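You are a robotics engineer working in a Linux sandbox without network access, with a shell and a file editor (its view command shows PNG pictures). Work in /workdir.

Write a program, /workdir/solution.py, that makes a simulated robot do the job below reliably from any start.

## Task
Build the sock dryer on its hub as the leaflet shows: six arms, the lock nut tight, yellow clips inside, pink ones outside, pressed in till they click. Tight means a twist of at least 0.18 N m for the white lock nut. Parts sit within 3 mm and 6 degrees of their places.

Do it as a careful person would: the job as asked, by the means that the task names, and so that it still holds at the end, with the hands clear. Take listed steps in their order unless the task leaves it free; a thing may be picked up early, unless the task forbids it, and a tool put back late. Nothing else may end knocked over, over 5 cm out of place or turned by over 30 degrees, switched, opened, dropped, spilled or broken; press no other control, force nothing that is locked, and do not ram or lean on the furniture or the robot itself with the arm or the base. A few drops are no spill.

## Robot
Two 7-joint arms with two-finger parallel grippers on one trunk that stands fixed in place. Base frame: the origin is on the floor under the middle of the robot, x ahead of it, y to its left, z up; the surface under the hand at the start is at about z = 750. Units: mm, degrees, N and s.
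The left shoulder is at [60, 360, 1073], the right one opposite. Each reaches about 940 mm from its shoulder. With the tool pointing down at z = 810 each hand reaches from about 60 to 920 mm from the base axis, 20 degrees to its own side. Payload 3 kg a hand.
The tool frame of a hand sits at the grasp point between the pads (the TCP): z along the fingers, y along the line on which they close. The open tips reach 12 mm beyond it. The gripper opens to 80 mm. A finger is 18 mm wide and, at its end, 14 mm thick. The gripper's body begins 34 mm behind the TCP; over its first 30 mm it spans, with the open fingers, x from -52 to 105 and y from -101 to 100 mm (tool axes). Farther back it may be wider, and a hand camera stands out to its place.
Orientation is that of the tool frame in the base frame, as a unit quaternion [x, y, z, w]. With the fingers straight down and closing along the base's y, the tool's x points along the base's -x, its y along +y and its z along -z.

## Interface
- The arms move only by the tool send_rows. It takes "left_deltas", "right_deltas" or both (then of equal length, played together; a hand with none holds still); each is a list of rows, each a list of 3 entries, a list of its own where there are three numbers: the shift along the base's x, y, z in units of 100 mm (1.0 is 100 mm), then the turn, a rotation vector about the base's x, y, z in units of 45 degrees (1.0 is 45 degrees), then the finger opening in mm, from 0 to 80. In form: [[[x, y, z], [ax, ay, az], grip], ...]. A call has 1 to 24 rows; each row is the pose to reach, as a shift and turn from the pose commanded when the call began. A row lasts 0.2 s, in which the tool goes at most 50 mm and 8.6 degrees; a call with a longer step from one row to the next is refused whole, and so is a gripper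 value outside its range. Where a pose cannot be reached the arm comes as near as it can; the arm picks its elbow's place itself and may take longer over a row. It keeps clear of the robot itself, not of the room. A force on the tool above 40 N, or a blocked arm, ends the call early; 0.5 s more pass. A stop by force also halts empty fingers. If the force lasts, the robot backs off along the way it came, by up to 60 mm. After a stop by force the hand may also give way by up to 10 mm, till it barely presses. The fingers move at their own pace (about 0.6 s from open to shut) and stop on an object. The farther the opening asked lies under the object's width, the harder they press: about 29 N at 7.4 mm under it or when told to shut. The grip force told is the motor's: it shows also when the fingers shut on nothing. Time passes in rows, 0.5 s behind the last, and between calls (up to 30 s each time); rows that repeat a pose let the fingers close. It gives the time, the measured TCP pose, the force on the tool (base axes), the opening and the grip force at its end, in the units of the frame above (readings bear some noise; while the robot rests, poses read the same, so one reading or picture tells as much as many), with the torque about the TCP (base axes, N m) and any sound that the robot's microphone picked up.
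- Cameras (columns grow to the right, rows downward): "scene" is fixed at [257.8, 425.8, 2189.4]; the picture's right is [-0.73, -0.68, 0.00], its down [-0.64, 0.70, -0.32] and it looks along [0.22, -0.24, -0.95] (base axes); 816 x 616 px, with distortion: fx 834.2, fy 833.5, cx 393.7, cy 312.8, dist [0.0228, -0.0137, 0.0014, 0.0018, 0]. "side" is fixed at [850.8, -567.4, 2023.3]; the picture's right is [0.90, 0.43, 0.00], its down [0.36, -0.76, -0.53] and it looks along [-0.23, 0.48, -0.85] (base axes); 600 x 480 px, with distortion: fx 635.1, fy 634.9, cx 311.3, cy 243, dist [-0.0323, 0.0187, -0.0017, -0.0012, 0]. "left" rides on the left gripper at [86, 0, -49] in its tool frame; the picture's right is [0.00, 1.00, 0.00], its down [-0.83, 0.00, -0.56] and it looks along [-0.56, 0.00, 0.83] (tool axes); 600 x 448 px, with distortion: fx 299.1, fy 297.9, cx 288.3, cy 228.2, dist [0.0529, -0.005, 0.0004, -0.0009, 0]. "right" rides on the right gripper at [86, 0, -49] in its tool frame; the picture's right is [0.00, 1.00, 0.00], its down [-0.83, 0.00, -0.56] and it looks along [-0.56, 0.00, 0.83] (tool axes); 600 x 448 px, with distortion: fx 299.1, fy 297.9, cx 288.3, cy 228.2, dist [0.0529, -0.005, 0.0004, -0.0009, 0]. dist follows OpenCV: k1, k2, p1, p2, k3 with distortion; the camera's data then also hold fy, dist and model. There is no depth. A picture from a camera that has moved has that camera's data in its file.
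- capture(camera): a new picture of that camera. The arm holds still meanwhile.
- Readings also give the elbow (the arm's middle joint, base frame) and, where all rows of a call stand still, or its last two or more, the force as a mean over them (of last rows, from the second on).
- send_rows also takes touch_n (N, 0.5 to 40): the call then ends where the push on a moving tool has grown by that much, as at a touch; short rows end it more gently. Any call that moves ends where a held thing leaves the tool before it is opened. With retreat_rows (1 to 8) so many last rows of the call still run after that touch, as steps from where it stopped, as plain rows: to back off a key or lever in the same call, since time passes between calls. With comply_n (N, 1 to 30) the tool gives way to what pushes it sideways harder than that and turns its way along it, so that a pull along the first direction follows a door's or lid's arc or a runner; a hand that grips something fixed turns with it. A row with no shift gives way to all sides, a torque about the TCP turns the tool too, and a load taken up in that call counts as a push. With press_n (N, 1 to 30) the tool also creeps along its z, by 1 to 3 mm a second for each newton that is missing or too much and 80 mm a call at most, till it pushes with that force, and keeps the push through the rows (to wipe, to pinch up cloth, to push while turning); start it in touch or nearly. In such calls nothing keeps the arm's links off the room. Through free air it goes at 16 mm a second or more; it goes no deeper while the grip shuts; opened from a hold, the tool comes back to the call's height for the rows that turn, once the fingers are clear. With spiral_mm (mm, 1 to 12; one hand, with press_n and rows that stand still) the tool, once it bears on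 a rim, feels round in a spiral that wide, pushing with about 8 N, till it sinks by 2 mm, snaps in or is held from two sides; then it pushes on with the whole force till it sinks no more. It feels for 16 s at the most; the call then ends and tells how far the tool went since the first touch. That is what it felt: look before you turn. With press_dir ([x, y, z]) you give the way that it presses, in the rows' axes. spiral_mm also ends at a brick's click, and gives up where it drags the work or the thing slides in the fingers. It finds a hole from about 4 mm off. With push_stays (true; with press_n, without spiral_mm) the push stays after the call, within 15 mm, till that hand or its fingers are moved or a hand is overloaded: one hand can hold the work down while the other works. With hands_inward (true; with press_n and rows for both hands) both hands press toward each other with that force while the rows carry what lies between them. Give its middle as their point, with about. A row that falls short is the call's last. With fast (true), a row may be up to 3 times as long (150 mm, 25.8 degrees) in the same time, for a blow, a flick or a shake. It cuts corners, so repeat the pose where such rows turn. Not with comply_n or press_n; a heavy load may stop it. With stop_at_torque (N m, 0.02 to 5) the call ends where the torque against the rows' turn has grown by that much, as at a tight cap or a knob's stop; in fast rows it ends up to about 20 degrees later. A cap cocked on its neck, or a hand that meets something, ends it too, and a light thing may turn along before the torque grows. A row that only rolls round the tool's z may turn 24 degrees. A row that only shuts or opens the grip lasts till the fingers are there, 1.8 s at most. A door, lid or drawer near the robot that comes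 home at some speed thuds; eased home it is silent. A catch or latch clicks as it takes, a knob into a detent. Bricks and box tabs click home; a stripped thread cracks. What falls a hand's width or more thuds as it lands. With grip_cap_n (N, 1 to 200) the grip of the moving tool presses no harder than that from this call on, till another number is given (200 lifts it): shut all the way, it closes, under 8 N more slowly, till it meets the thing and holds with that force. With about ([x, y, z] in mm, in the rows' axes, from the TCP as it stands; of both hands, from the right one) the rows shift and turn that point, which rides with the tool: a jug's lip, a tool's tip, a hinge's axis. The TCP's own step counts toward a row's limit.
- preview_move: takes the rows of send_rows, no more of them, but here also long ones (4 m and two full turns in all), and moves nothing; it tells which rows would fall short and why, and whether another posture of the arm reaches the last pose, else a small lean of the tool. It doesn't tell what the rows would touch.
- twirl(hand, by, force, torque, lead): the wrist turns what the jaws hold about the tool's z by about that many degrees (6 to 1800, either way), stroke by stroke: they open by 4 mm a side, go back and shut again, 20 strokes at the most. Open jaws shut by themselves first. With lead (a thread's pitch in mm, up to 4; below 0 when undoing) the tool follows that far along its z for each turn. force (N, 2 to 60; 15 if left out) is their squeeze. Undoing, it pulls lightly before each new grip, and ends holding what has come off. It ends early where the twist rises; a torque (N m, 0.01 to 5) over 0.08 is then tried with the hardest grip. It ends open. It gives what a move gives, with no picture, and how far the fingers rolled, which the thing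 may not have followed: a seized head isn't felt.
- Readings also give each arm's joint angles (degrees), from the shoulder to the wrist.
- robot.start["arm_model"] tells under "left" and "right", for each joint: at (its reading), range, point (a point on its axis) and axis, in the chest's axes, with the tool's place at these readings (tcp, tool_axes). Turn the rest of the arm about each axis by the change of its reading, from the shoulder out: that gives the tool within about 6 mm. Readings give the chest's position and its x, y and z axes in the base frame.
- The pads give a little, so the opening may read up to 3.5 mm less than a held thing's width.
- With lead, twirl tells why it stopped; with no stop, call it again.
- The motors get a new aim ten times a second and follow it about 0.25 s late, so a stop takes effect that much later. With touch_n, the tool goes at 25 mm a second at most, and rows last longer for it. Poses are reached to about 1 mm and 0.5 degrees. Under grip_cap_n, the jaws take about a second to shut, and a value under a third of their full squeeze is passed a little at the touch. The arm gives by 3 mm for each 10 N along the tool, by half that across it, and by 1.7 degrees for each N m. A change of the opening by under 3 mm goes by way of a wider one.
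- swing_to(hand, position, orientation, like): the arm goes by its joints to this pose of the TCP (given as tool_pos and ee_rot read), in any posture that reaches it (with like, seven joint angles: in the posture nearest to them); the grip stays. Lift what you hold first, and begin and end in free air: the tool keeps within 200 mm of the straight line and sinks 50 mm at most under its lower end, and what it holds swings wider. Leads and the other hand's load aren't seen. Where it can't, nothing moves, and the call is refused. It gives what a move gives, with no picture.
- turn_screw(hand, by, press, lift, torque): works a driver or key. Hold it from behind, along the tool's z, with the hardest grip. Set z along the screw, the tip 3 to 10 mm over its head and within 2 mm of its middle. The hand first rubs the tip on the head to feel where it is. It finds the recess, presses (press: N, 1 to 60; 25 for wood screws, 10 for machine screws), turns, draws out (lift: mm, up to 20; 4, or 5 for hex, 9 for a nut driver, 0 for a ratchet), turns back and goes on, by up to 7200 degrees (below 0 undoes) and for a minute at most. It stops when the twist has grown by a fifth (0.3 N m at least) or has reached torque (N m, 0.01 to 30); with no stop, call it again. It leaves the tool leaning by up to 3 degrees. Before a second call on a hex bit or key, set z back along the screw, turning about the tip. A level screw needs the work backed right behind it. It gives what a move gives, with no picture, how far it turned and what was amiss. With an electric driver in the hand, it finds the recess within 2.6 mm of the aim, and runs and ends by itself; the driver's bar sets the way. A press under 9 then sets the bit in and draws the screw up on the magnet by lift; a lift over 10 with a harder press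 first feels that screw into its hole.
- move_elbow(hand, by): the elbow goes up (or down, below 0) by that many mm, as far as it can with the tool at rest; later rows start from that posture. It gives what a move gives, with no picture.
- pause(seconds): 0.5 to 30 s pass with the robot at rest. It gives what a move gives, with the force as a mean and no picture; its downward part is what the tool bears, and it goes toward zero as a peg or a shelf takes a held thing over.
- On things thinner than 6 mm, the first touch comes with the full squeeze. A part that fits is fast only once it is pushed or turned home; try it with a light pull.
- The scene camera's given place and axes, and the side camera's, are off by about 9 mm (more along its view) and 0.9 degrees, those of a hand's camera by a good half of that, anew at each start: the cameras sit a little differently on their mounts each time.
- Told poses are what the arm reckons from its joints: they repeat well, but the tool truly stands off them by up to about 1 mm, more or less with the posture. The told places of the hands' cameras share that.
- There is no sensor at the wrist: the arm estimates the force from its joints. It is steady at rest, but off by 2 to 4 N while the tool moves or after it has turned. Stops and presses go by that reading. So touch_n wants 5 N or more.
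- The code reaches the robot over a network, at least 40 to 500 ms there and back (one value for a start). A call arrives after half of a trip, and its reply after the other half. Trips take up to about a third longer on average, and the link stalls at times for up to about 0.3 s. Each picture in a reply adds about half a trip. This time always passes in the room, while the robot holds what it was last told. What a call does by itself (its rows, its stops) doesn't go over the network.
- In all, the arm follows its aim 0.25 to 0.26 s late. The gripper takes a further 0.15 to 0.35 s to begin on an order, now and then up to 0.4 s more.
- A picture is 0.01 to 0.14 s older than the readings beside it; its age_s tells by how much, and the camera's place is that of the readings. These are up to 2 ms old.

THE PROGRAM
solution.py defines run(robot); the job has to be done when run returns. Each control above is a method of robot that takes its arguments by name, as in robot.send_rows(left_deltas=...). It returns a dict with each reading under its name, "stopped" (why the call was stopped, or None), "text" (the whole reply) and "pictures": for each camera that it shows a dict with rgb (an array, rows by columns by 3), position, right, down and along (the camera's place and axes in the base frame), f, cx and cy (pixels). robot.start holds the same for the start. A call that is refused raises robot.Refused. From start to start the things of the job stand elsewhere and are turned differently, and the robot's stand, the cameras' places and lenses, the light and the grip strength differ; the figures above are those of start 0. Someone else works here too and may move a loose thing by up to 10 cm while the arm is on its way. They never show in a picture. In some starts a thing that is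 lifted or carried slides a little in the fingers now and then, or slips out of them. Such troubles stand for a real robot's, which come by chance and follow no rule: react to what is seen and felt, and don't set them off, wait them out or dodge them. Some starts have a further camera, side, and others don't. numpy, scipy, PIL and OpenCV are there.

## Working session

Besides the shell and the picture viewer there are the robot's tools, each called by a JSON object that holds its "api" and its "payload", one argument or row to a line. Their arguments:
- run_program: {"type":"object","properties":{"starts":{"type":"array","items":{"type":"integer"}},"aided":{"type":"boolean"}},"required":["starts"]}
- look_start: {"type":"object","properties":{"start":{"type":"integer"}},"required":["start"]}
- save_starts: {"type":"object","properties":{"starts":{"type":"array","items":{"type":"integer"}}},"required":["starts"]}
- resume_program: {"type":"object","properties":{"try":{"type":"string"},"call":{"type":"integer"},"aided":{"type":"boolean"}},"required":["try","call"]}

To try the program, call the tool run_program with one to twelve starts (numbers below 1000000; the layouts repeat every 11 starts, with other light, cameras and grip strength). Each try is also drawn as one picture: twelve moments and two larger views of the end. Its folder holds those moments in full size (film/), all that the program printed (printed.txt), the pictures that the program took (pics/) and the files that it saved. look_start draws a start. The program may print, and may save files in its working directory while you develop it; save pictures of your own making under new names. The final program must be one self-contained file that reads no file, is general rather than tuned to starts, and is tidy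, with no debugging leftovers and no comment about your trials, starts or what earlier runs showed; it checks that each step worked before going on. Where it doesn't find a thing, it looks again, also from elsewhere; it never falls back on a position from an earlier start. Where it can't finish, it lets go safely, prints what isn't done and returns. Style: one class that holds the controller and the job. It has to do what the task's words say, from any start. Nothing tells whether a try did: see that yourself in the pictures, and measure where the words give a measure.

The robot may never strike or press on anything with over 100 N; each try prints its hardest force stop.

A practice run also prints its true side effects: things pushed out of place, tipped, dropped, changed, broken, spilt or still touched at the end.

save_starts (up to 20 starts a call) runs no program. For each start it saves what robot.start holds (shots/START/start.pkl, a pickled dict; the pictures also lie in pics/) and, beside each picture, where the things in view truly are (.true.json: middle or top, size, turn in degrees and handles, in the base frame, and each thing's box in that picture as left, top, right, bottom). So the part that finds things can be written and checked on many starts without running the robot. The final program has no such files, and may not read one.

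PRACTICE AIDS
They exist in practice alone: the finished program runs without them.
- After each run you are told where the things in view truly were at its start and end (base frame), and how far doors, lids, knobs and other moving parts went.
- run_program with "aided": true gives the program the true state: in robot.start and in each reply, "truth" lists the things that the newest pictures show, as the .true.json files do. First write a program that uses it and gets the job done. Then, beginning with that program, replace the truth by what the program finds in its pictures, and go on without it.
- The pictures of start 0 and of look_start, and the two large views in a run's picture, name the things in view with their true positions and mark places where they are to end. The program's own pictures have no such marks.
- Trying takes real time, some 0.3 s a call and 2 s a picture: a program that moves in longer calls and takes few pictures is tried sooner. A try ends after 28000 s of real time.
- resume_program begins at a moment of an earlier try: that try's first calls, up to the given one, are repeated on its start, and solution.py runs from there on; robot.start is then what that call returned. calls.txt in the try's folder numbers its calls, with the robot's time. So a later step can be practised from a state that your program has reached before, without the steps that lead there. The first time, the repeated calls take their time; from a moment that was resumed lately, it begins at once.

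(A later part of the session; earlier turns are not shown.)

{"api": "run_program", "payload": {
  "starts": [115,116,118,119,120,121,122,123,124,125,126,128]
}}

```text
start 115: the program ran to its end; ended at 790 s after 295 calls; force stops 0; side effects: none; picture: runs/048_start115/film.png
truly, at the start (base frame, mm): teal dryer arm middle [552.0, 142.0, 758.0], turned -78.0 degrees; teal dryer arm middle [586.0, 303.0, 758.0], turned -8.0 degrees; teal dryer arm middle [547.0, 252.0, 758.0], turned 5.0 degrees; teal dryer arm middle [472.0, 150.0, 758.0], turned -107.0 degrees; teal dryer arm middle [747.0, 119.0, 758.0], turned 150.0 degrees; teal dryer arm middle [779.0, 239.0, 758.0], turned 94.0 degrees; yellow swivel clip middle [469.0, -286.0, 788.0], turned -5.0 degrees; yellow swivel clip middle [477.0, -331.0, 788.0], turned 6.0 degrees; yellow swivel clip middle [485.0, -375.0, 788.0], turned 17.0 degrees; yellow swivel clip middle [515.0, -278.0, 788.0], turned -2.0 degrees; yellow swivel clip middle [522.0, -323.0, 788.0], turned 9.0 degrees; yellow swivel clip middle [530.0, -367.0, 788.0], turned 20.0 degrees; pink swivel clip middle [608.0, -315.0, 788.0], turned 7.0 degrees; pink swivel clip middle [625.0, -356.0, 788.0], turned 18.0 degrees; pink swivel clip middle [642.0, -398.0, 788.0], turned 29.0 degrees; pink swivel clip middle [650.0, -297.0, 788.0], turned 10.0 degrees
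truly, at the end (base frame, mm): teal dryer arm middle [621.0, -184.0, 836.0], turned -89.0 degrees; teal dryer arm middle [693.0, -141.0, 836.0], turned -29.0 degrees; teal dryer arm middle [693.0, -57.0, 836.0], turned 31.0 degrees; teal dryer arm middle [547.0, -142.0, 836.0], turned -150.0 degrees; teal dryer arm middle [547.0, -58.0, 836.0], turned 151.0 degrees; teal dryer arm middle [620.0, -15.0, 836.0], turned 90.0 degrees; yellow swivel clip middle [694.0, -142.0, 867.0], turned -29.0 degrees; yellow swivel clip middle [694.0, -57.0, 867.0], turned 30.0 degrees; yellow swivel clip middle [620.0, -15.0, 867.0], turned 90.0 degrees; yellow swivel clip middle [546.0, -57.0, 867.0], turned -29.0 degrees; yellow swivel clip middle [546.0, -142.0, 867.0], turned 30.0 degrees; yellow swivel clip middle [621.0, -185.0, 867.0], turned 91.0 degrees; pink swivel clip middle [739.0, -167.0, 867.0], turned -29.0 degrees; pink swivel clip middle [501.0, -32.0, 867.0], turned -30.0 degrees; pink swivel clip middle [621.0, -237.0, 867.0], turned 90.0 degrees; pink swivel clip middle [739.0, -31.0, 867.0], turned 31.0 degrees
Planning anew: the fingers met something on their way in.
The sock dryer is built.

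start 116: the program ran to its end; ended at 874 s after 361 calls; force stops 0; side effects: none; picture: runs/048_start116/film.png
truly, at the start (base frame, mm): teal dryer arm middle [583.0, 310.0, 758.0], turned -20.0 degrees; teal dryer arm middle [425.0, 388.0, 758.0], turned 175.0 degrees; teal dryer arm middle [722.0, 124.0, 758.0], turned 36.0 degrees; teal dryer arm middle [483.0, 153.0, 758.0], turned -67.0 degrees; teal dryer arm middle [728.0, 239.0, 758.0], turned 25.0 degrees; teal dryer arm middle [392.0, 152.0, 758.0], turned 111.0 degrees; yellow swivel clip middle [416.0, -311.0, 788.0], turned -26.0 degrees; yellow swivel clip middle [408.0, -355.0, 788.0], turned -15.0 degrees; yellow swivel clip middle [399.0, -399.0, 788.0], turned -4.0 degrees; yellow swivel clip middle [461.0, -320.0, 788.0], turned -23.0 degrees; yellow swivel clip middle [453.0, -364.0, 788.0], turned -12.0 degrees; yellow swivel clip middle [444.0, -408.0, 788.0], turned -1.0 degrees; pink swivel clip middle [638.0, -314.0, 788.0], turned 0.0 degrees; pink swivel clip middle [650.0, -357.0, 788.0], turned 11.0 degrees; pink swivel clip middle [662.0, -401.0, 788.0], turned 22.0 degrees; pink swivel clip middle [683.0, -302.0, 788.0], turned 3.0 degrees
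truly, at the end (base frame, mm): teal dryer arm middle [570.0, -134.0, 836.0], turned -90.0 degrees; teal dryer arm middle [497.0, -7.0, 836.0], turned 150.0 degrees; teal dryer arm middle [643.0, -8.0, 836.0], turned 30.0 degrees; teal dryer arm middle [498.0, -92.0, 836.0], turned -150.0 degrees; teal dryer arm middle [643.0, -91.0, 836.0], turned -30.0 degrees; teal dryer arm middle [570.0, 35.0, 836.0], turned 91.0 degrees; yellow swivel clip middle [644.0, -92.0, 867.0], turned -31.0 degrees; yellow swivel clip middle [644.0, -8.0, 867.0], turned 30.0 degrees; yellow swivel clip middle [570.0, 36.0, 867.0], turned 90.0 degrees; yellow swivel clip middle [497.0, -7.0, 867.0], turned -30.0 degrees; yellow swivel clip middle [497.0, -92.0, 867.0], turned 30.0 degrees; yellow swivel clip middle [570.0, -134.0, 867.0], turned 90.0 degrees; pink swivel clip middle [452.0, 19.0, 867.0], turned -30.0 degrees; pink swivel clip middle [689.0, 18.0, 867.0], turned 30.0 degrees; pink swivel clip middle [689.0, -117.0, 867.0], turned 150.0 degrees; pink swivel clip middle [452.0, -118.0, 867.0], turned 30.0 degrees
The sock dryer is built.

start 118: the program ran to its end; ended at 820 s after 326 calls; force stops 0; side effects: none; picture: runs/048_start118/film.png
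truly, at the start (base frame, mm): teal dryer arm middle [517.0, 188.0, 758.0], turned -95.0 degrees; teal dryer arm middle [594.0, 60.0, 758.0], turned -99.0 degrees; teal dryer arm middle [537.0, -84.0, 758.0], turned -99.0 degrees; teal dryer arm middle [697.0, 117.0, 758.0], turned -52.0 degrees; teal dryer arm middle [688.0, 286.0, 758.0], turned 22.0 degrees; teal dryer arm middle [812.0, 208.0, 758.0], turned 96.0 degrees; yellow swivel clip middle [557.0, -357.0, 788.0], turned 20.0 degrees; yellow swivel clip middle [582.0, -394.0, 788.0], turned 31.0 degrees; yellow swivel clip middle [608.0, -431.0, 788.0], turned 42.0 degrees; yellow swivel clip middle [595.0, -331.0, 788.0], turned 23.0 degrees; yellow swivel clip middle [620.0, -368.0, 788.0], turned 34.0 degrees; yellow swivel clip middle [646.0, -405.0, 788.0], turned 45.0 degrees; pink swivel clip middle [762.0, -308.0, 788.0], turned 0.0 degrees; pink swivel clip middle [774.0, -352.0, 788.0], turned 11.0 degrees; pink swivel clip middle [785.0, -395.0, 788.0], turned 22.0 degrees; pink swivel clip middle [807.0, -297.0, 788.0], turned 3.0 degrees
truly, at the end (base frame, mm): teal dryer arm middle [720.0, -184.0, 836.0], turned -90.0 degrees; teal dryer arm middle [793.0, -142.0, 836.0], turned -30.0 degrees; teal dryer arm middle [793.0, -58.0, 836.0], turned 30.0 degrees; teal dryer arm middle [647.0, -142.0, 836.0], turned -150.0 degrees; teal dryer arm middle [648.0, -58.0, 836.0], turned 150.0 degrees; teal dryer arm middle [720.0, -16.0, 836.0], turned 90.0 degrees; yellow swivel clip middle [794.0, -143.0, 867.0], turned -31.0 degrees; yellow swivel clip middle [647.0, -58.0, 867.0], turned -30.0 degrees; yellow swivel clip middle [720.0, -185.0, 867.0], turned 90.0 degrees; yellow swivel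 clip middle [646.0, -142.0, 867.0], turned 29.0 degrees; yellow swivel clip middle [794.0, -58.0, 867.0], turned 30.0 degrees; yellow swivel clip middle [720.0, -15.0, 867.0], turned 90.0 degrees; pink swivel clip middle [602.0, -32.0, 867.0], turned -30.0 degrees; pink swivel clip middle [720.0, 37.0, 867.0], turned 90.0 degrees; pink swivel clip middle [838.0, -169.0, 867.0], turned 149.0 degrees; pink swivel clip middle [601.0, -168.0, 867.0], turned 29.0 degrees
Planning anew: the yellow clip sits in the fingers otherwise than planned.
The sock dryer is built.

start 119: the program ran to its end; ended at 897 s after 321 calls; force stops 0; side effects: none; picture: runs/048_start119/film.png
truly, at the start (base frame, mm): teal dryer arm middle [588.0, 174.0, 758.0], turned -105.0 degrees; teal dryer arm middle [439.0, -106.0, 758.0], turned -106.0 degrees; teal dryer arm middle [478.0, 201.0, 758.0], turned -126.0 degrees; teal dryer arm middle [819.0, 361.0, 758.0], turned -121.0 degrees; teal dryer arm middle [764.0, 155.0, 758.0], turned -86.0 degrees; teal dryer arm middle [567.0, 345.0, 758.0], turned 158.0 degrees; yellow swivel clip middle [474.0, -228.0, 788.0], turned -10.0 degrees; yellow swivel clip middle [478.0, -273.0, 788.0], turned 1.0 degrees; yellow swivel clip middle [482.0, -317.0, 788.0], turned 12.0 degrees; yellow swivel clip middle [520.0, -224.0, 788.0], turned -7.0 degrees; yellow swivel clip middle [524.0, -268.0, 788.0], turned 4.0 degrees; yellow swivel clip middle [528.0, -313.0, 788.0], turned 15.0 degrees; pink swivel clip middle [674.0, -300.0, 788.0], turned 5.0 degrees; pink swivel clip middle [689.0, -343.0, 788.0], turned 16.0 degrees; pink swivel clip middle [705.0, -385.0, 788.0], turned 27.0 degrees; pink swivel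 clip middle [717.0, -285.0, 788.0], turned 8.0 degrees
truly, at the end (base frame, mm): teal dryer arm middle [693.0, -91.0, 836.0], turned -29.0 degrees; teal dryer arm middle [692.0, -7.0, 836.0], turned 30.0 degrees; teal dryer arm middle [546.0, -8.0, 836.0], turned 151.0 degrees; teal dryer arm middle [547.0, -92.0, 836.0], turned -149.0 degrees; teal dryer arm middle [621.0, -134.0, 836.0], turned -89.0 degrees; teal dryer arm middle [619.0, 35.0, 836.0], turned 91.0 degrees; yellow swivel clip middle [694.0, -91.0, 867.0], turned -29.0 degrees; yellow swivel clip middle [693.0, -7.0, 867.0], turned 30.0 degrees; yellow swivel clip middle [619.0, 35.0, 867.0], turned 91.0 degrees; yellow swivel clip middle [546.0, -8.0, 867.0], turned -29.0 degrees; yellow swivel clip middle [546.0, -93.0, 867.0], turned 30.0 degrees; yellow swivel clip middle [621.0, -135.0, 867.0], turned 91.0 degrees; pink swivel clip middle [500.0, 18.0, 867.0], turned -29.0 degrees; pink swivel clip middle [618.0, 87.0, 867.0], turned 91.0 degrees; pink swivel clip middle [739.0, -117.0, 867.0], turned 151.0 degrees; pink swivel clip middle [502.0, -119.0, 867.0], turned 30.0 degrees
Planning anew: the arm slipped out of the left hand.
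The sock dryer is built.

start 120: the program ran to its end; ended at 906 s after 311 calls; force stops 0; side effects: none; picture: runs/048_start120/film.png
truly, at the start (base frame, mm): teal dryer arm middle [618.0, 187.0, 758.0], turned -177.0 degrees; teal dryer arm middle [907.0, 218.0, 758.0], turned 12.0 degrees; teal dryer arm middle [558.0, 292.0, 758.0], turned -54.0 degrees; teal dryer arm middle [776.0, 160.0, 758.0], turned -176.0 degrees; teal dryer arm middle [703.0, 245.0, 758.0], turned -3.0 degrees; teal dryer arm middle [774.0, 337.0, 758.0], turned 60.0 degrees; yellow swivel clip middle [536.0, -197.0, 788.0], turned -20.0 degrees; yellow swivel clip middle [532.0, -242.0, 788.0], turned -9.0 degrees; yellow swivel clip middle [528.0, -287.0, 788.0], turned 2.0 degrees; yellow swivel clip middle [582.0, -201.0, 788.0], turned -17.0 degrees; yellow swivel clip middle [578.0, -246.0, 788.0], turned -6.0 degrees; yellow swivel clip middle [574.0, -291.0, 788.0], turned 5.0 degrees; pink swivel clip middle [793.0, -293.0, 788.0], turned -28.0 degrees; pink swivel clip middle [782.0, -336.0, 788.0], turned -17.0 degrees; pink swivel clip middle [772.0, -380.0, 788.0], turned -6.0 degrees; pink swivel clip middle [838.0, -303.0, 788.0], turned -25.0 degrees
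truly, at the end (base frame, mm): teal dryer arm middle [743.0, -92.0, 836.0], turned -30.0 degrees; teal dryer arm middle [743.0, -8.0, 836.0], turned 30.0 degrees; teal dryer arm middle [671.0, -134.0, 836.0], turned -89.0 degrees; teal dryer arm middle [597.0, -8.0, 836.0], turned 150.0 degrees; teal dryer arm middle [597.0, -91.0, 836.0], turned -150.0 degrees; teal dryer arm middle [670.0, 35.0, 836.0], turned 90.0 degrees; yellow swivel clip middle [744.0, -92.0, 867.0], turned -31.0 degrees; yellow swivel clip middle [597.0, -7.0, 867.0], turned -30.0 degrees; yellow swivel clip middle [671.0, -135.0, 867.0], turned 90.0 degrees; yellow swivel clip middle [596.0, -91.0, 867.0], turned 30.0 degrees; yellow swivel clip middle [744.0, -7.0, 867.0], turned 29.0 degrees; yellow swivel clip middle [671.0, 36.0, 867.0], turned 90.0 degrees; pink swivel clip middle [789.0, 18.0, 867.0], turned 30.0 degrees; pink swivel clip middle [671.0, 88.0, 867.0], turned 90.0 degrees; pink swivel clip middle [671.0, -187.0, 867.0], turned 91.0 degrees; pink swivel clip middle [789.0, -118.0, 867.0], turned -30.0 degrees
The sock dryer is built.

start 121: the program ran to its end; ended at 933 s after 345 calls; force stops 0; side effects: none; picture: runs/048_start121/film.png
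truly, at the start (base frame, mm): teal dryer arm middle [839.0, 180.0, 758.0], turned -88.0 degrees; teal dryer arm middle [680.0, 341.0, 758.0], turned -8.0 degrees; teal dryer arm middle [598.0, 502.0, 758.0], turned -49.0 degrees; teal dryer arm middle [816.0, 316.0, 758.0], turned -136.0 degrees; teal dryer arm middle [499.0, 416.0, 758.0], turned -69.0 degrees; teal dryer arm middle [829.0, 517.0, 758.0], turned 6.0 degrees; yellow swivel clip middle [546.0, -173.0, 788.0], turned -22.0 degrees; yellow swivel clip middle [540.0, -218.0, 788.0], turned -11.0 degrees; yellow swivel clip middle [535.0, -262.0, 788.0], turned 0.0 degrees; yellow swivel clip middle [591.0, -179.0, 788.0], turned -19.0 degrees; yellow swivel clip middle [586.0, -223.0, 788.0], turned -8.0 degrees; yellow swivel clip middle [580.0, -268.0, 788.0], turned 3.0 degrees; pink swivel clip middle [733.0, -62.0, 788.0], turned -21.0 degrees; pink swivel clip middle [729.0, -107.0, 788.0], turned -10.0 degrees; pink swivel clip middle [724.0, -151.0, 788.0], turned 1.0 degrees; pink swivel clip middle [779.0, -67.0, 788.0], turned -18.0 degrees
truly, at the end (base frame, mm): teal dryer arm middle [670.0, 184.0, 836.0], turned 90.0 degrees; teal dryer arm middle [743.0, 57.0, 836.0], turned -31.0 degrees; teal dryer arm middle [670.0, 16.0, 836.0], turned -91.0 degrees; teal dryer arm middle [598.0, 143.0, 836.0], turned 149.0 degrees; teal dryer arm middle [597.0, 59.0, 836.0], turned -151.0 degrees; teal dryer arm middle [743.0, 141.0, 836.0], turned 29.0 degrees; yellow swivel clip middle [597.0, 143.0, 867.0], turned -31.0 degrees; yellow swivel clip middle [670.0, 185.0, 867.0], turned 90.0 degrees; yellow swivel clip middle [596.0, 58.0, 867.0], turned 29.0 degrees; yellow swivel clip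 middle [744.0, 57.0, 867.0], turned -31.0 degrees; yellow swivel clip middle [744.0, 141.0, 867.0], turned 29.0 degrees; yellow swivel clip middle [670.0, 15.0, 867.0], turned 89.0 degrees; pink swivel clip middle [553.0, 169.0, 867.0], turned -31.0 degrees; pink swivel clip middle [670.0, 237.0, 867.0], turned -91.0 degrees; pink swivel clip middle [789.0, 167.0, 867.0], turned 29.0 degrees; pink swivel clip middle [788.0, 31.0, 867.0], turned -31.0 degrees
Planning anew: the left hand did not get through: out of reach.
Planning anew: the arm sits in the fingers otherwise than planned.
The sock dryer is built.

start 122: the program ran to its end; ended at 807 s after 297 calls; force stops 0; side effects: none; picture: runs/048_start122/film.png
truly, at the start (base frame, mm): teal dryer arm middle [368.0, 258.0, 758.0], turned -160.0 degrees; teal dryer arm middle [422.0, 348.0, 758.0], turned 20.0 degrees; teal dryer arm middle [411.0, 448.0, 758.0], turned 150.0 degrees; teal dryer arm middle [515.0, 320.0, 758.0], turned 92.0 degrees; teal dryer arm middle [655.0, 272.0, 758.0], turned 9.0 degrees; teal dryer arm middle [643.0, 393.0, 758.0], turned 43.0 degrees; yellow swivel clip middle [373.0, -143.0, 788.0], turned 2.0 degrees; yellow swivel clip middle [387.0, -186.0, 788.0], turned 13.0 degrees; yellow swivel clip middle [400.0, -229.0, 788.0], turned 24.0 degrees; yellow swivel clip middle [417.0, -129.0, 788.0], turned 5.0 degrees; yellow swivel clip middle [431.0, -172.0, 788.0], turned 16.0 degrees; yellow swivel clip middle [444.0, -215.0, 788.0], turned 27.0 degrees; pink swivel clip middle [549.0, -216.0, 788.0], turned -3.0 degrees; pink swivel clip middle [558.0, -260.0, 788.0], turned 8.0 degrees; pink swivel clip middle [567.0, -304.0, 788.0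], turned 19.0 degrees; pink swivel clip middle [594.0, -207.0, 788.0], turned 0.0 degrees
truly, at the end (base frame, mm): teal dryer arm middle [447.0, 7.0, 836.0], turned -149.0 degrees; teal dryer arm middle [593.0, 8.0, 836.0], turned -30.0 degrees; teal dryer arm middle [447.0, 91.0, 836.0], turned 151.0 degrees; teal dryer arm middle [519.0, 134.0, 836.0], turned 91.0 degrees; teal dryer arm middle [521.0, -34.0, 836.0], turned -89.0 degrees; teal dryer arm middle [592.0, 92.0, 836.0], turned 30.0 degrees; yellow swivel clip middle [446.0, 92.0, 867.0], turned -30.0 degrees; yellow swivel clip middle [447.0, 7.0, 867.0], turned 30.0 degrees; yellow swivel clip middle [521.0, -35.0, 867.0], turned 90.0 degrees; yellow swivel clip middle [594.0, 8.0, 867.0], turned -31.0 degrees; yellow swivel clip middle [593.0, 93.0, 867.0], turned 30.0 degrees; yellow swivel clip middle [519.0, 135.0, 867.0], turned 90.0 degrees; pink swivel clip middle [402.0, -19.0, 867.0], turned 30.0 degrees; pink swivel clip middle [518.0, 187.0, 867.0], turned 91.0 degrees; pink swivel clip middle [521.0, -87.0, 867.0], turned 89.0 degrees; pink swivel clip middle [638.0, 119.0, 867.0], turned 29.0 degrees
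The sock dryer is built.

start 123: the program ran to its end; ended at 1099 s after 390 calls; force stops 0; side effects: none; picture: runs/048_start123/film.png
truly, at the start (base frame, mm): teal dryer arm middle [553.0, 189.0, 758.0], turned 20.0 degrees; teal dryer arm middle [709.0, 163.0, 758.0], turned -169.0 degrees; teal dryer arm middle [607.0, 328.0, 758.0], turned 25.0 degrees; teal dryer arm middle [838.0, 85.0, 758.0], turned -25.0 degrees; teal dryer arm middle [870.0, 232.0, 758.0], turned -56.0 degrees; teal dryer arm middle [778.0, 358.0, 758.0], turned 88.0 degrees; yellow swivel clip middle [523.0, -291.0, 788.0], turned -1.0 degrees; yellow swivel clip middle [533.0, -334.0, 788.0], turned 10.0 degrees; yellow swivel clip middle [544.0, -378.0, 788.0], turned 21.0 degrees; yellow swivel clip middle [567.0, -280.0, 788.0], turned 2.0 degrees; yellow swivel clip middle [578.0, -323.0, 788.0], turned 13.0 degrees; yellow swivel clip middle [589.0, -367.0, 788.0], turned 24.0 degrees; pink swivel clip middle [678.0, -270.0, 788.0], turned -24.0 degrees; pink swivel clip middle [672.0, -314.0, 788.0], turned -13.0 degrees; pink swivel clip middle [665.0, -359.0, 788.0], turned -2.0 degrees; pink swivel clip middle [724.0, -277.0, 788.0], turned -21.0 degrees
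truly, at the end (base frame, mm): teal dryer arm middle [743.0, -8.0, 836.0], turned 30.0 degrees; teal dryer arm middle [597.0, -91.0, 836.0], turned -150.0 degrees; teal dryer arm middle [670.0, -134.0, 836.0], turned -90.0 degrees; teal dryer arm middle [597.0, -7.0, 836.0], turned 150.0 degrees; teal dryer arm middle [742.0, -92.0, 836.0], turned -30.0 degrees; teal dryer arm middle [671.0, 34.0, 836.0], turned 90.0 degrees; yellow swivel clip middle [743.0, -92.0, 867.0], turned -30.0 degrees; yellow swivel clip middle [743.0, -8.0, 867.0], turned 30.0 degrees; yellow swivel clip middle [671.0, 35.0, 867.0], turned 90.0 degrees; yellow swivel clip middle [596.0, -7.0, 867.0], turned -30.0 degrees; yellow swivel clip middle [596.0, -92.0, 867.0], turned 30.0 degrees; yellow swivel clip middle [670.0, -134.0, 867.0], turned 91.0 degrees; pink swivel clip middle [551.0, 19.0, 867.0], turned -31.0 degrees; pink swivel clip middle [551.0, -118.0, 867.0], turned 30.0 degrees; pink swivel clip middle [788.0, -118.0, 867.0], turned 150.0 degrees; pink swivel clip middle [788.0, 18.0, 867.0], turned 30.0 degrees
Planning anew: the right camera does not see the hub well.
Planning anew: the arm sits in the fingers otherwise than planned.
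Planning anew: the arm sits in the fingers otherwise than planned.
The sock dryer is built.

start 124: the program ran to its end; ended at 801 s after 311 calls; force stops 0; side effects: none; picture: runs/048_start124/film.png
truly, at the start (base frame, mm): teal dryer arm middle [706.0, 92.0, 758.0], turned -147.0 degrees; teal dryer arm middle [556.0, 161.0, 758.0], turned -176.0 degrees; teal dryer arm middle [552.0, 248.0, 758.0], turned -167.0 degrees; teal dryer arm middle [767.0, 188.0, 758.0], turned -168.0 degrees; teal dryer arm middle [601.0, 328.0, 758.0], turned -175.0 degrees; teal dryer arm middle [785.0, 308.0, 758.0], turned -34.0 degrees; yellow swivel clip middle [508.0, -249.0, 788.0], turned -14.0 degrees; yellow swivel clip middle [508.0, -294.0, 788.0], turned -3.0 degrees; yellow swivel clip middle [509.0, -339.0, 788.0], turned 8.0 degrees; yellow swivel clip middle [554.0, -248.0, 788.0], turned -11.0 degrees; yellow swivel clip middle [554.0, -293.0, 788.0], turned 0.0 degrees; yellow swivel clip middle [555.0, -338.0, 788.0], turned 11.0 degrees; pink swivel clip middle [654.0, -381.0, 788.0], turned -2.0 degrees; pink swivel clip middle [664.0, -425.0, 788.0], turned 9.0 degrees; pink swivel clip middle [674.0, -469.0, 788.0], turned 20.0 degrees; pink swivel clip middle [699.0, -371.0, 788.0], turned 1.0 degrees
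truly, at the end (base frame, mm): teal dryer arm middle [670.0, -184.0, 836.0], turned -90.0 degrees; teal dryer arm middle [743.0, -142.0, 836.0], turned -30.0 degrees; teal dryer arm middle [671.0, -16.0, 836.0], turned 89.0 degrees; teal dryer arm middle [597.0, -141.0, 836.0], turned -150.0 degrees; teal dryer arm middle [598.0, -57.0, 836.0], turned 150.0 degrees; teal dryer arm middle [743.0, -58.0, 836.0], turned 30.0 degrees; yellow swivel clip middle [744.0, -142.0, 867.0], turned -30.0 degrees; yellow swivel clip middle [596.0, -141.0, 867.0], turned 29.0 degrees; yellow swivel clip middle [744.0, -57.0, 867.0], turned 30.0 degrees; yellow swivel clip middle [597.0, -57.0, 867.0], turned -30.0 degrees; yellow swivel clip middle [670.0, -185.0, 867.0], turned 91.0 degrees; yellow swivel clip middle [671.0, -15.0, 867.0], turned 89.0 degrees; pink swivel clip middle [552.0, -31.0, 867.0], turned -29.0 degrees; pink swivel clip middle [672.0, 37.0, 867.0], turned 89.0 degrees; pink swivel clip middle [789.0, -169.0, 867.0], turned 151.0 degrees; pink swivel clip middle [789.0, -31.0, 867.0], turned 31.0 degrees
The sock dryer is built.

start 125: the program ran to its end; ended at 846 s after 305 calls; force stops 0; side effects: none; picture: runs/048_start125/film.png
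truly, at the start (base frame, mm): teal dryer arm middle [521.0, 190.0, 758.0], turned 88.0 degrees; teal dryer arm middle [698.0, 386.0, 758.0], turned -163.0 degrees; teal dryer arm middle [541.0, 327.0, 758.0], turned -43.0 degrees; teal dryer arm middle [718.0, 236.0, 758.0], turned 37.0 degrees; teal dryer arm middle [540.0, 437.0, 758.0], turned 13.0 degrees; teal dryer arm middle [833.0, 381.0, 758.0], turned 106.0 degrees; yellow swivel clip middle [542.0, -185.0, 788.0], turned 0.0 degrees; yellow swivel clip middle [554.0, -228.0, 788.0], turned 11.0 degrees; yellow swivel clip middle [565.0, -272.0, 788.0], turned 22.0 degrees; yellow swivel clip middle [587.0, -173.0, 788.0], turned 3.0 degrees; yellow swivel clip middle [598.0, -217.0, 788.0], turned 14.0 degrees; yellow swivel clip middle [610.0, -260.0, 788.0], turned 25.0 degrees; pink swivel clip middle [670.0, -155.0, 788.0], turned -11.0 degrees; pink swivel clip middle [673.0, -200.0, 788.0], turned 0.0 degrees; pink swivel clip middle [676.0, -245.0, 788.0], turned 11.0 degrees; pink swivel clip middle [716.0, -152.0, 788.0], turned -8.0 degrees
truly, at the end (base frame, mm): teal dryer arm middle [597.0, 7.0, 836.0], turned -149.0 degrees; teal dryer arm middle [597.0, 91.0, 836.0], turned 150.0 degrees; teal dryer arm middle [671.0, -34.0, 836.0], turned -89.0 degrees; teal dryer arm middle [669.0, 134.0, 836.0], turned 90.0 degrees; teal dryer arm middle [743.0, 8.0, 836.0], turned -30.0 degrees; teal dryer arm middle [742.0, 92.0, 836.0], turned 30.0 degrees; yellow swivel clip middle [744.0, 8.0, 867.0], turned -30.0 degrees; yellow swivel clip middle [597.0, 6.0, 867.0], turned 30.0 degrees; yellow swivel clip middle [596.0, 92.0, 867.0], turned 151.0 degrees; yellow swivel clip middle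 [743.0, 93.0, 867.0], turned 30.0 degrees; yellow swivel clip middle [669.0, 134.0, 867.0], turned 90.0 degrees; yellow swivel clip middle [671.0, -35.0, 867.0], turned 91.0 degrees; pink swivel clip middle [788.0, 119.0, 867.0], turned 29.0 degrees; pink swivel clip middle [668.0, 186.0, 867.0], turned 90.0 degrees; pink swivel clip middle [672.0, -87.0, 867.0], turned 91.0 degrees; pink swivel clip middle [789.0, -18.0, 867.0], turned -30.0 degrees
Planning anew: the fingers met something on their way in.
The sock dryer is built.

start 126: the program ran to its end; ended at 810 s after 326 calls; force stops 1, the hardest at 40 N; side effects: none; picture: runs/048_start126/film.png
truly, at the start (base frame, mm): teal dryer arm middle [552.0, 142.0, 758.0], turned -78.0 degrees; teal dryer arm middle [586.0, 303.0, 758.0], turned -8.0 degrees; teal dryer arm middle [547.0, 252.0, 758.0], turned 5.0 degrees; teal dryer arm middle [472.0, 150.0, 758.0], turned -107.0 degrees; teal dryer arm middle [747.0, 119.0, 758.0], turned 150.0 degrees; teal dryer arm middle [779.0, 239.0, 758.0], turned 94.0 degrees; yellow swivel clip middle [469.0, -286.0, 788.0], turned -5.0 degrees; yellow swivel clip middle [477.0, -331.0, 788.0], turned 6.0 degrees; yellow swivel clip middle [485.0, -375.0, 788.0], turned 17.0 degrees; yellow swivel clip middle [515.0, -278.0, 788.0], turned -2.0 degrees; yellow swivel clip middle [522.0, -323.0, 788.0], turned 9.0 degrees; yellow swivel clip middle [530.0, -367.0, 788.0], turned 20.0 degrees; pink swivel clip middle [608.0, -315.0, 788.0], turned 7.0 degrees; pink swivel clip middle [625.0, -356.0, 788.0], turned 18.0 degrees; pink swivel clip middle [642.0, -398.0, 788.0], turned 29.0 degrees; pink swivel clip middle [650.0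, -297.0, 788.0], turned 10.0 degrees
truly, at the end (base frame, mm): teal dryer arm middle [620.0, -185.0, 836.0], turned -90.0 degrees; teal dryer arm middle [693.0, -143.0, 836.0], turned -31.0 degrees; teal dryer arm middle [694.0, -59.0, 836.0], turned 29.0 degrees; teal dryer arm middle [547.0, -141.0, 836.0], turned -151.0 degrees; teal dryer arm middle [547.0, -58.0, 836.0], turned 150.0 degrees; teal dryer arm middle [620.0, -16.0, 836.0], turned 90.0 degrees; yellow swivel clip middle [693.0, -143.0, 867.0], turned -31.0 degrees; yellow swivel clip middle [694.0, -59.0, 867.0], turned 30.0 degrees; yellow swivel clip middle [620.0, -15.0, 867.0], turned 90.0 degrees; yellow swivel clip middle [546.0, -58.0, 867.0], turned -29.0 degrees; yellow swivel clip middle [546.0, -142.0, 867.0], turned 29.0 degrees; yellow swivel clip middle [620.0, -185.0, 867.0], turned 90.0 degrees; pink swivel clip middle [738.0, -170.0, 867.0], turned -30.0 degrees; pink swivel clip middle [501.0, -32.0, 867.0], turned -29.0 degrees; pink swivel clip middle [501.0, -167.0, 867.0], turned 30.0 degrees; pink swivel clip middle [739.0, -33.0, 867.0], turned 30.0 degrees
Planning anew: the fingers met something on their way in.
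The sock dryer is built.

start 128: the program ran to its end; ended at 968 s after 358 calls; force stops 0; side effects: none; picture: runs/048_start128/film.png
truly, at the start (base frame, mm): teal dryer arm middle [226.0, 202.0, 758.0], turned 129.0 degrees; teal dryer arm middle [371.0, 269.0, 758.0], turned -73.0 degrees; teal dryer arm middle [326.0, 410.0, 758.0], turned 45.0 degrees; teal dryer arm middle [576.0, 295.0, 758.0], turned 9.0 degrees; teal dryer arm middle [580.0, 147.0, 758.0], turned -85.0 degrees; teal dryer arm middle [569.0, 375.0, 758.0], turned 7.0 degrees; yellow swivel clip middle [291.0, -217.0, 788.0], turned -5.0 degrees; yellow swivel clip middle [299.0, -262.0, 788.0], turned 6.0 degrees; yellow swivel clip middle [306.0, -306.0, 788.0], turned 17.0 degrees; yellow swivel clip middle [337.0, -210.0, 788.0], turned -2.0 degrees; yellow swivel clip middle [344.0, -254.0, 788.0], turned 9.0 degrees; yellow swivel clip middle [352.0, -299.0, 788.0], turned 20.0 degrees; pink swivel clip middle [461.0, -166.0, 788.0], turned -22.0 degrees; pink swivel clip middle [456.0, -211.0, 788.0], turned -11.0 degrees; pink swivel clip middle [450.0, -255.0, 788.0], turned 0.0 degrees; pink swivel clip middle [507.0, -171.0, 788.0], turned -19.0 degrees
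truly, at the end (base frame, mm): teal dryer arm middle [346.0, 92.0, 836.0], turned 150.0 degrees; teal dryer arm middle [420.0, -34.0, 836.0], turned -89.0 degrees; teal dryer arm middle [347.0, 8.0, 836.0], turned -150.0 degrees; teal dryer arm middle [492.0, 93.0, 836.0], turned 31.0 degrees; teal dryer arm middle [419.0, 135.0, 836.0], turned 90.0 degrees; teal dryer arm middle [493.0, 9.0, 836.0], turned -29.0 degrees; yellow swivel clip middle [494.0, 8.0, 867.0], turned -29.0 degrees; yellow swivel clip middle [346.0, 92.0, 867.0], turned -30.0 degrees; yellow swivel clip middle [420.0, -34.0, 867.0], turned 91.0 degrees; yellow swivel clip middle [346.0, 7.0, 867.0], turned 30.0 degrees; yellow swivel clip middle [492.0, 93.0, 867.0], turned 31.0 degrees; yellow swivel clip middle [419.0, 136.0, 867.0], turned 91.0 degrees; pink swivel clip middle [539.0, -17.0, 867.0], turned -30.0 degrees; pink swivel clip middle [537.0, 120.0, 867.0], turned 31.0 degrees; pink swivel clip middle [301.0, 118.0, 867.0], turned 151.0 degrees; pink swivel clip middle [419.0, 188.0, 867.0], turned -90.0 degrees
The sock dryer is built.
```

```bash
cd /workdir && ls runs/048_start126 runs/048_start126/film && head -5 runs/048_start126/calls.txt | cut -c1-300; for d in runs/048_*; do echo "$d snaps $(grep -c snap $d/calls.txt) thuds $(grep -c thud $d/calls.txt) crack $(grep -c crack $d/calls.txt) twirl $(grep -c twirl $d/calls.txt)"; done; grep -n -i -E "40 N|force" runs/048_start126/calls.txt | cut -c1-260 | head
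```

```text
runs/048_start126:
calls.txt
film
film.png
pics
printed.txt
solution.py

runs/048_start126/film:
00_0s.png
01_29s.png
02_54s.png
03_82s.png
04_110s.png
05_144s.png
06_195s.png
07_252s.png
08_427s.png
09_537s.png
10_663s.png
11_810s.png
1 2.7 s send_rows
2 4.8 s send_rows
3 5.1 s capture
4 10.6 s send_rows
5 10.9 s capture
runs/048_start115 snaps 0 thuds 0 crack 0 twirl 4
runs/048_start116 snaps 0 thuds 0 crack 0 twirl 4
runs/048_start118 snaps 0 thuds 0 crack 0 twirl 4
runs/048_start119 snaps 0 thuds 0 crack 0 twirl 4
runs/048_start120 snaps 0 thuds 0 crack 0 twirl 4
runs/048_start121 snaps 0 thuds 0 crack 0 twirl 4
runs/048_start122 snaps 0 thuds 0 crack 0 twirl 4
runs/048_start123 snaps 0 thuds 0 crack 0 twirl 6
runs/048_start124 snaps 0 thuds 0 crack 0 twirl 4
runs/048_start125 snaps 0 thuds 0 crack 0 twirl 4
runs/048_start126 snaps 0 thuds 0 crack 0 twirl 4
runs/048_start128 snaps 0 thuds 0 crack 0 twirl 4
```

View /workdir/runs/048_start126/film.png

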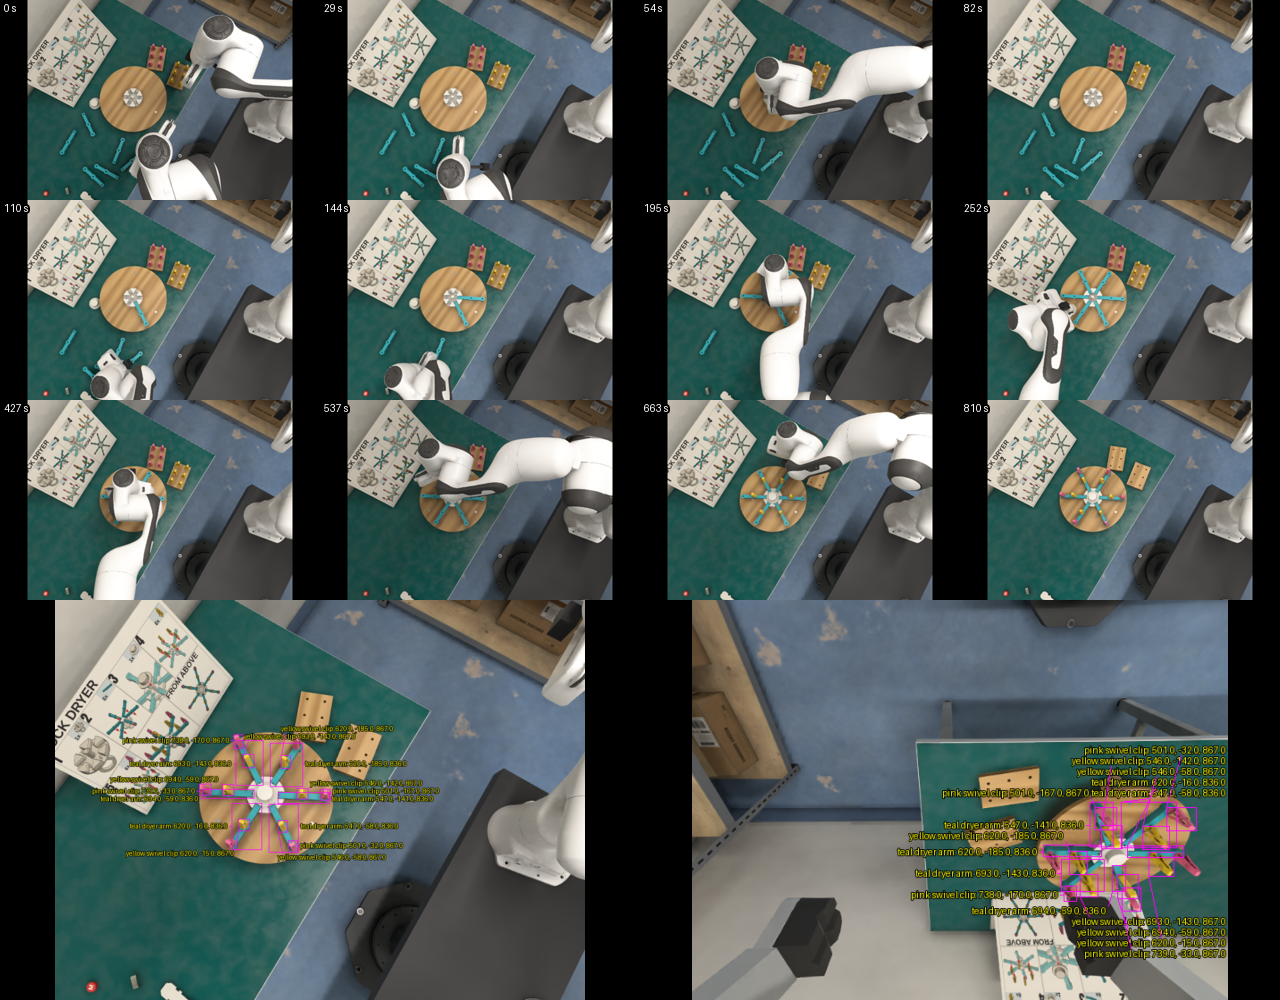

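```bash
cd /workdir && python3 - <<'E'
import glob,cv2,numpy as np
ims=[]
for d in sorted(glob.glob('runs/048_*')):
    p=sorted(glob.glob(d+'/pics/*.png'))[-1]
    im=cv2.imread(p); im=cv2.resize(im[20:400,60:540],(480,380))
    cv2.putText(im,d[-3:]+' '+p.split('/')[-1],(5,20),0,0.6,(0,255,255),2); ims.append(im)
cv2.imwrite('v/end048.png',np.vstack([np.hstack(ims[i:i+4]) for i in (0,4,8)]))
E
ls runs/048_start126/pics | tail -3; ls runs/048_start126/pics | wc -l; cat dev/wrap.py | head -60
```

```text
367_right.png
369_right.json
369_right.png
222


# ---- development only
import pickle as _pickle, time as _time, traceback as _tb, io as _io, base64 as _b64, zlib as _zlib
np.set_printoptions(suppress=True, linewidth=220, precision=2)
_LIMIT = dict(time=3000, idle=25, stop=None)
import builtins as _bi
def print(*a):
    with open("log.txt", "a") as f: _bi.print(*a, file=f)
    if str(a[0]).startswith(("Not done", "The sock", "Traceback", "wall", "dev abort")): _bi.print(*a)
class _Abort(BaseException): pass
def _log(self, *a):
    print("[%d %.0fs]" % (getattr(self.robot, "count", 0), self.reading["time_s"]), *[round(float(x), 2) if isinstance(x, (float, np.floating)) else x for x in a])
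def _shared():
    t = {"k" + n: k for n, k in KINDS.items()}
    t.update({"s%s%d" % (n, i): s for n, k in KINDS.items() for i, s in enumerate(k.sites)})
    return t
def _dump(job):
    ids = {id(v): k for k, v in _shared().items()}
    class P(_pickle.Pickler):
        def persistent_id(self, o): return ids.get(id(o))
    f = _io.BytesIO(); d = {k: v for k, v in vars(job).items() if k not in ("robot", "latest", "log")}
    d["reading"] = {k: v for k, v in job.reading.items() if k not in ("pictures", "truth", "arm_model")}
    P(f).dump(d)
    return _b64.b64encode(_zlib.compress(f.getvalue())).decode()
def _load(text, robot):
    class U(_pickle.Unpickler):
        def persistent_load(self, k): return _shared()[k]
    job = SockDryerJob.__new__(SockDryerJob); vars(job).update(U(_io.BytesIO(_zlib.decompress(_b64.b64decode(text)))).load())
    job.robot = robot
    for h in job.hands: vars(h).setdefault("stops", 0)
    return job
_seen = dict(best=0, idle=0)
def _checkpoint(self):
    with open("states.txt", "a") as f: f.write("%d %s\n" % (self.robot.count, _dump(self)))
    n = sum(s.part is not None for s in self.seats) + self.corrections
    _seen.update(idle=0 if n > _seen["best"] else _seen["idle"] + 1, best=max(n, _seen["best"]))
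    if self.reading["time_s"] > _LIMIT["time"] or _seen["idle"] > _LIMIT["idle"] or _LIMIT["stop"] and _LIMIT["stop"](self, n): raise _Abort("dev abort at %d mounted" % n)
SockDryerJob.log, SockDryerJob.checkpoint = _log, _checkpoint
class Recorder:
    def __init__(self, robot):
        self._r, self.start, self.Refused, self.count = robot, robot.start, robot.Refused, 0
        self._f = open("record.pk", "wb"); self._put("start", {}, robot.start)
    def _put(self, name, kw, r):
        r = dict(r)
        r["pictures"] = {c: {**p, "rgb": cv2.imencode(".png", np.ascontiguousarray(p["rgb"]), [cv2.IMWRITE_PNG_COMPRESSION, 1])[1]} for c, p in (r.get("pictures") or {}).items()}
        _pickle.dump((name, kw, r), self._f); self._f.flush()
    def __getattr__(self, name):
        def call(**kw):
            self.count += 1
            try: r = getattr(self._r, name)(**kw)
            except self.Refused as e:
                self._put(name, kw, {"refused": str(e)}); raise
            self._put(name, kw, r)
            skip = ("left_", "right_", "chest", "time_s", "stops so far", "left joints", "right joints", "stopped")
            extra = [l for l in r["text"].split("\n") if not l.startswith(skip)]
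            if name != "capture" and (extra or r["stopped"]): print("    [%d] %s:" % (self.count, name), (r["stopped"] or "").split(";")[0], "|", " | ".join(extra)[:300])
            return r
        return call
_run = globals().get("run")
```

View /workdir/v/end048.png

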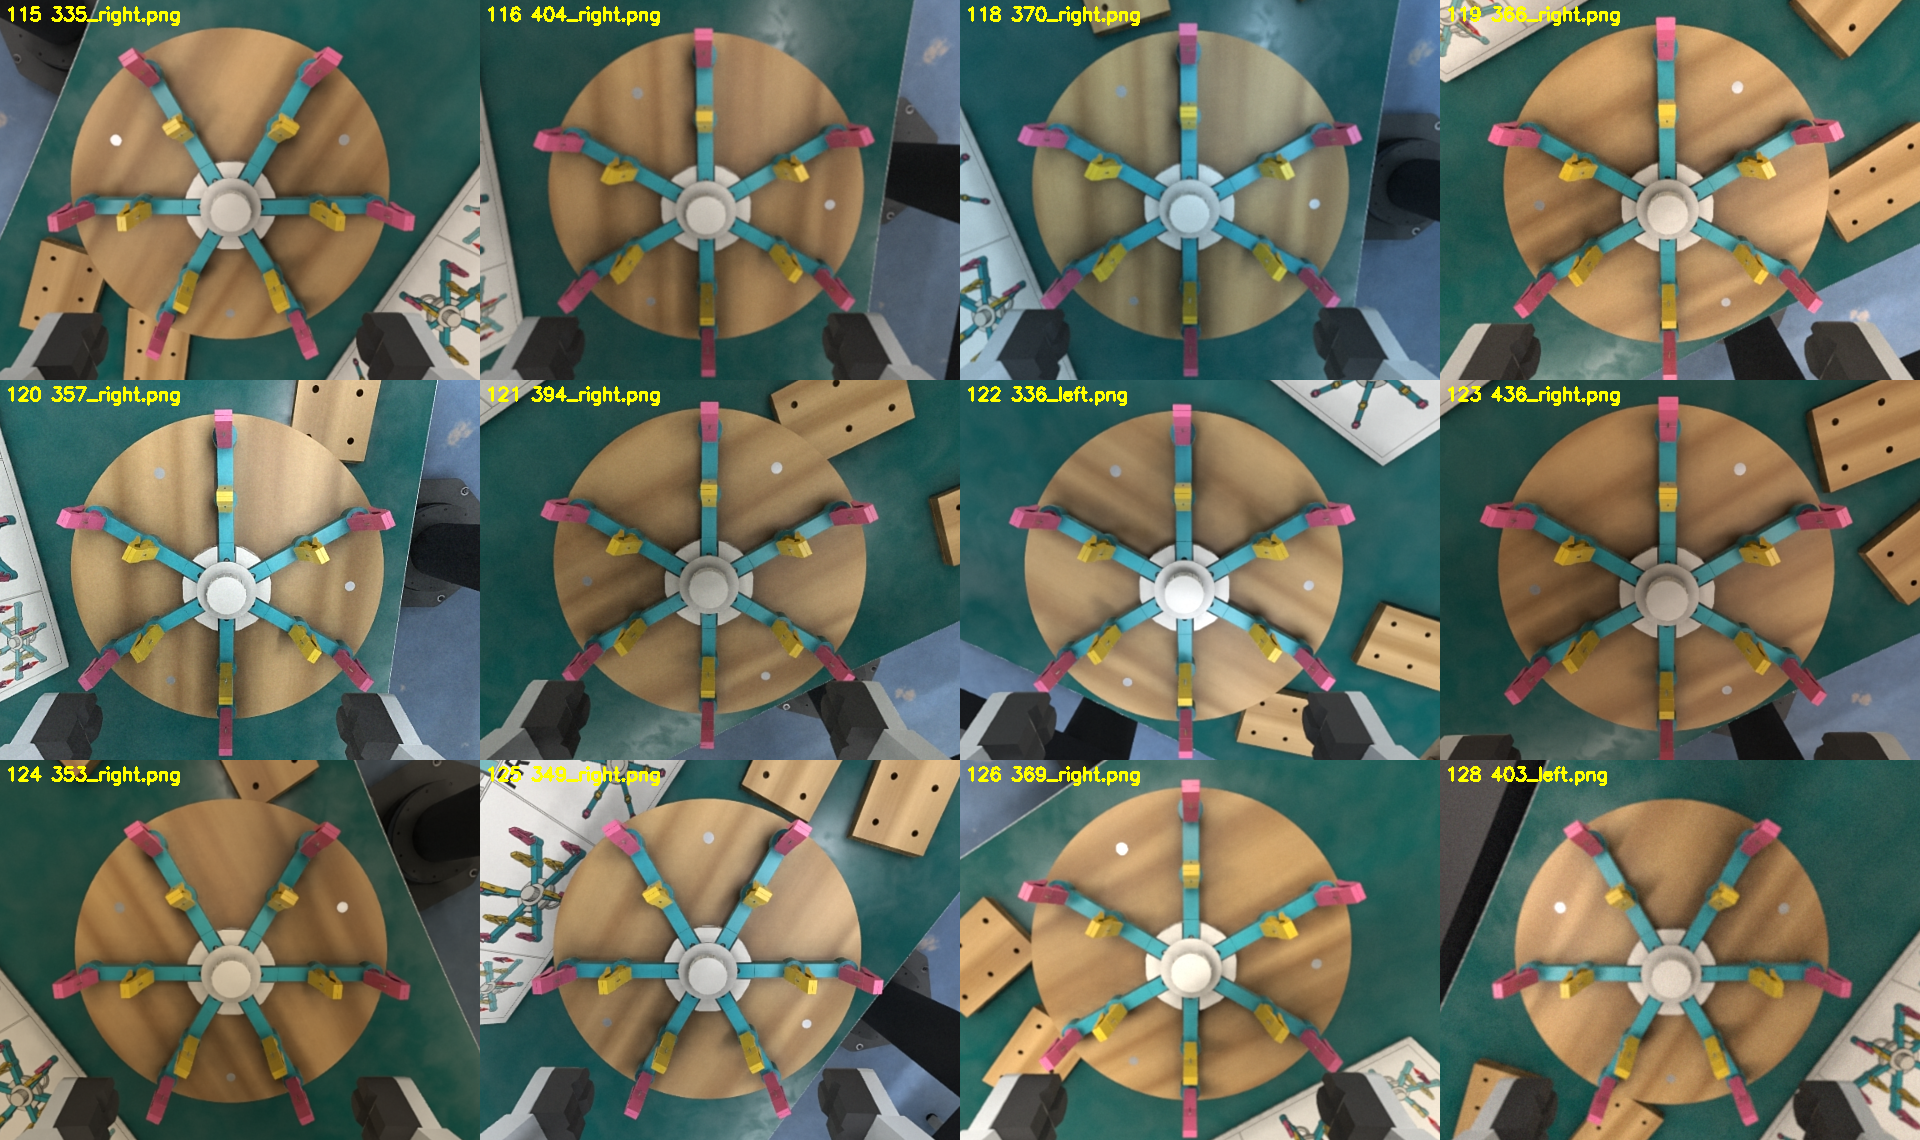

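```bash
cd /workdir && cp solution.py dev/old/final_v9.py && grep -H -B2 "fingers met something" runs/0{38,39,42,47}_*/log.txt | cut -c1-230 | head -70
```

```text
runs/039_start84/log.txt-[295 795s]   hover [ 0.12  0.32  0.09  0.06  0.02 -0.14] d 125.55 known True
runs/039_start84/log.txt-    [296] send_rows: stopped in row 8 (left hand): the force on the tool changed by as much as was asked | 
runs/039_start84/log.txt:Planning anew: the fingers met something on their way in.
--
runs/039_start84/log.txt-[299 819s]   hover [-0.14 -0.07 -0.07  0.01  0.   -0.02] d 125.65 known True
runs/039_start84/log.txt-    [300] send_rows: stopped in row 7 (left hand): the force on the tool changed by as much as was asked | 
runs/039_start84/log.txt:Planning anew: the fingers met something on their way in.
--
runs/039_start84/log.txt-[303 842s]   hover [ 0.22 -0.3   0.11 -0.01 -0.    0.01] d 129.35 known True
runs/039_start84/log.txt-    [304] send_rows: stopped in row 9 (left hand): the force on the tool changed by as much as was asked | 
runs/039_start84/log.txt:Planning anew: the fingers met something on their way in.
--
runs/039_start84/log.txt-[308 871s]   hover [ 1.18  2.97  0.9   0.05  0.01 -0.11] d 125.99 known True
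runs/039_start84/log.txt-    [309] send_rows: stopped in row 9 (left hand): the force on the tool changed by as much as was asked | 
runs/039_start84/log.txt:Planning anew: the fingers met something on their way in.
--
runs/042_start100/log.txt-[133 429s]   hover [-0.73 -0.46 -0.   -0.   -0.   -0.73] d 138.2 known True
runs/042_start100/log.txt-    [134] send_rows: stopped in row 9 (right hand): the force on the tool changed by as much as was asked | 
runs/042_start100/log.txt:Planning anew: the fingers met something on their way in.
--
runs/042_start103/log.txt-[274 794s]   hover [-0.17  0.15  0.04 -0.2  -0.   -0.93] d 123.27 known True
runs/042_start103/log.txt-    [275] send_rows: stopped in row 9 (right hand): the force on the tool changed by as much as was asked | 
runs/042_start103/log.txt:Planning anew: the fingers met something on their way in.
--
runs/047_start113/log.txt-[134 487s]   hover [-0.4  -0.15 -0.   -0.   -0.    0.61] d 131.05 known True
runs/047_start113/log.txt-    [135] send_rows: stopped in row 9 (right hand): the force on the tool changed by as much as was asked | 
runs/047_start113/log.txt:Planning anew: the fingers met something on their way in.
```

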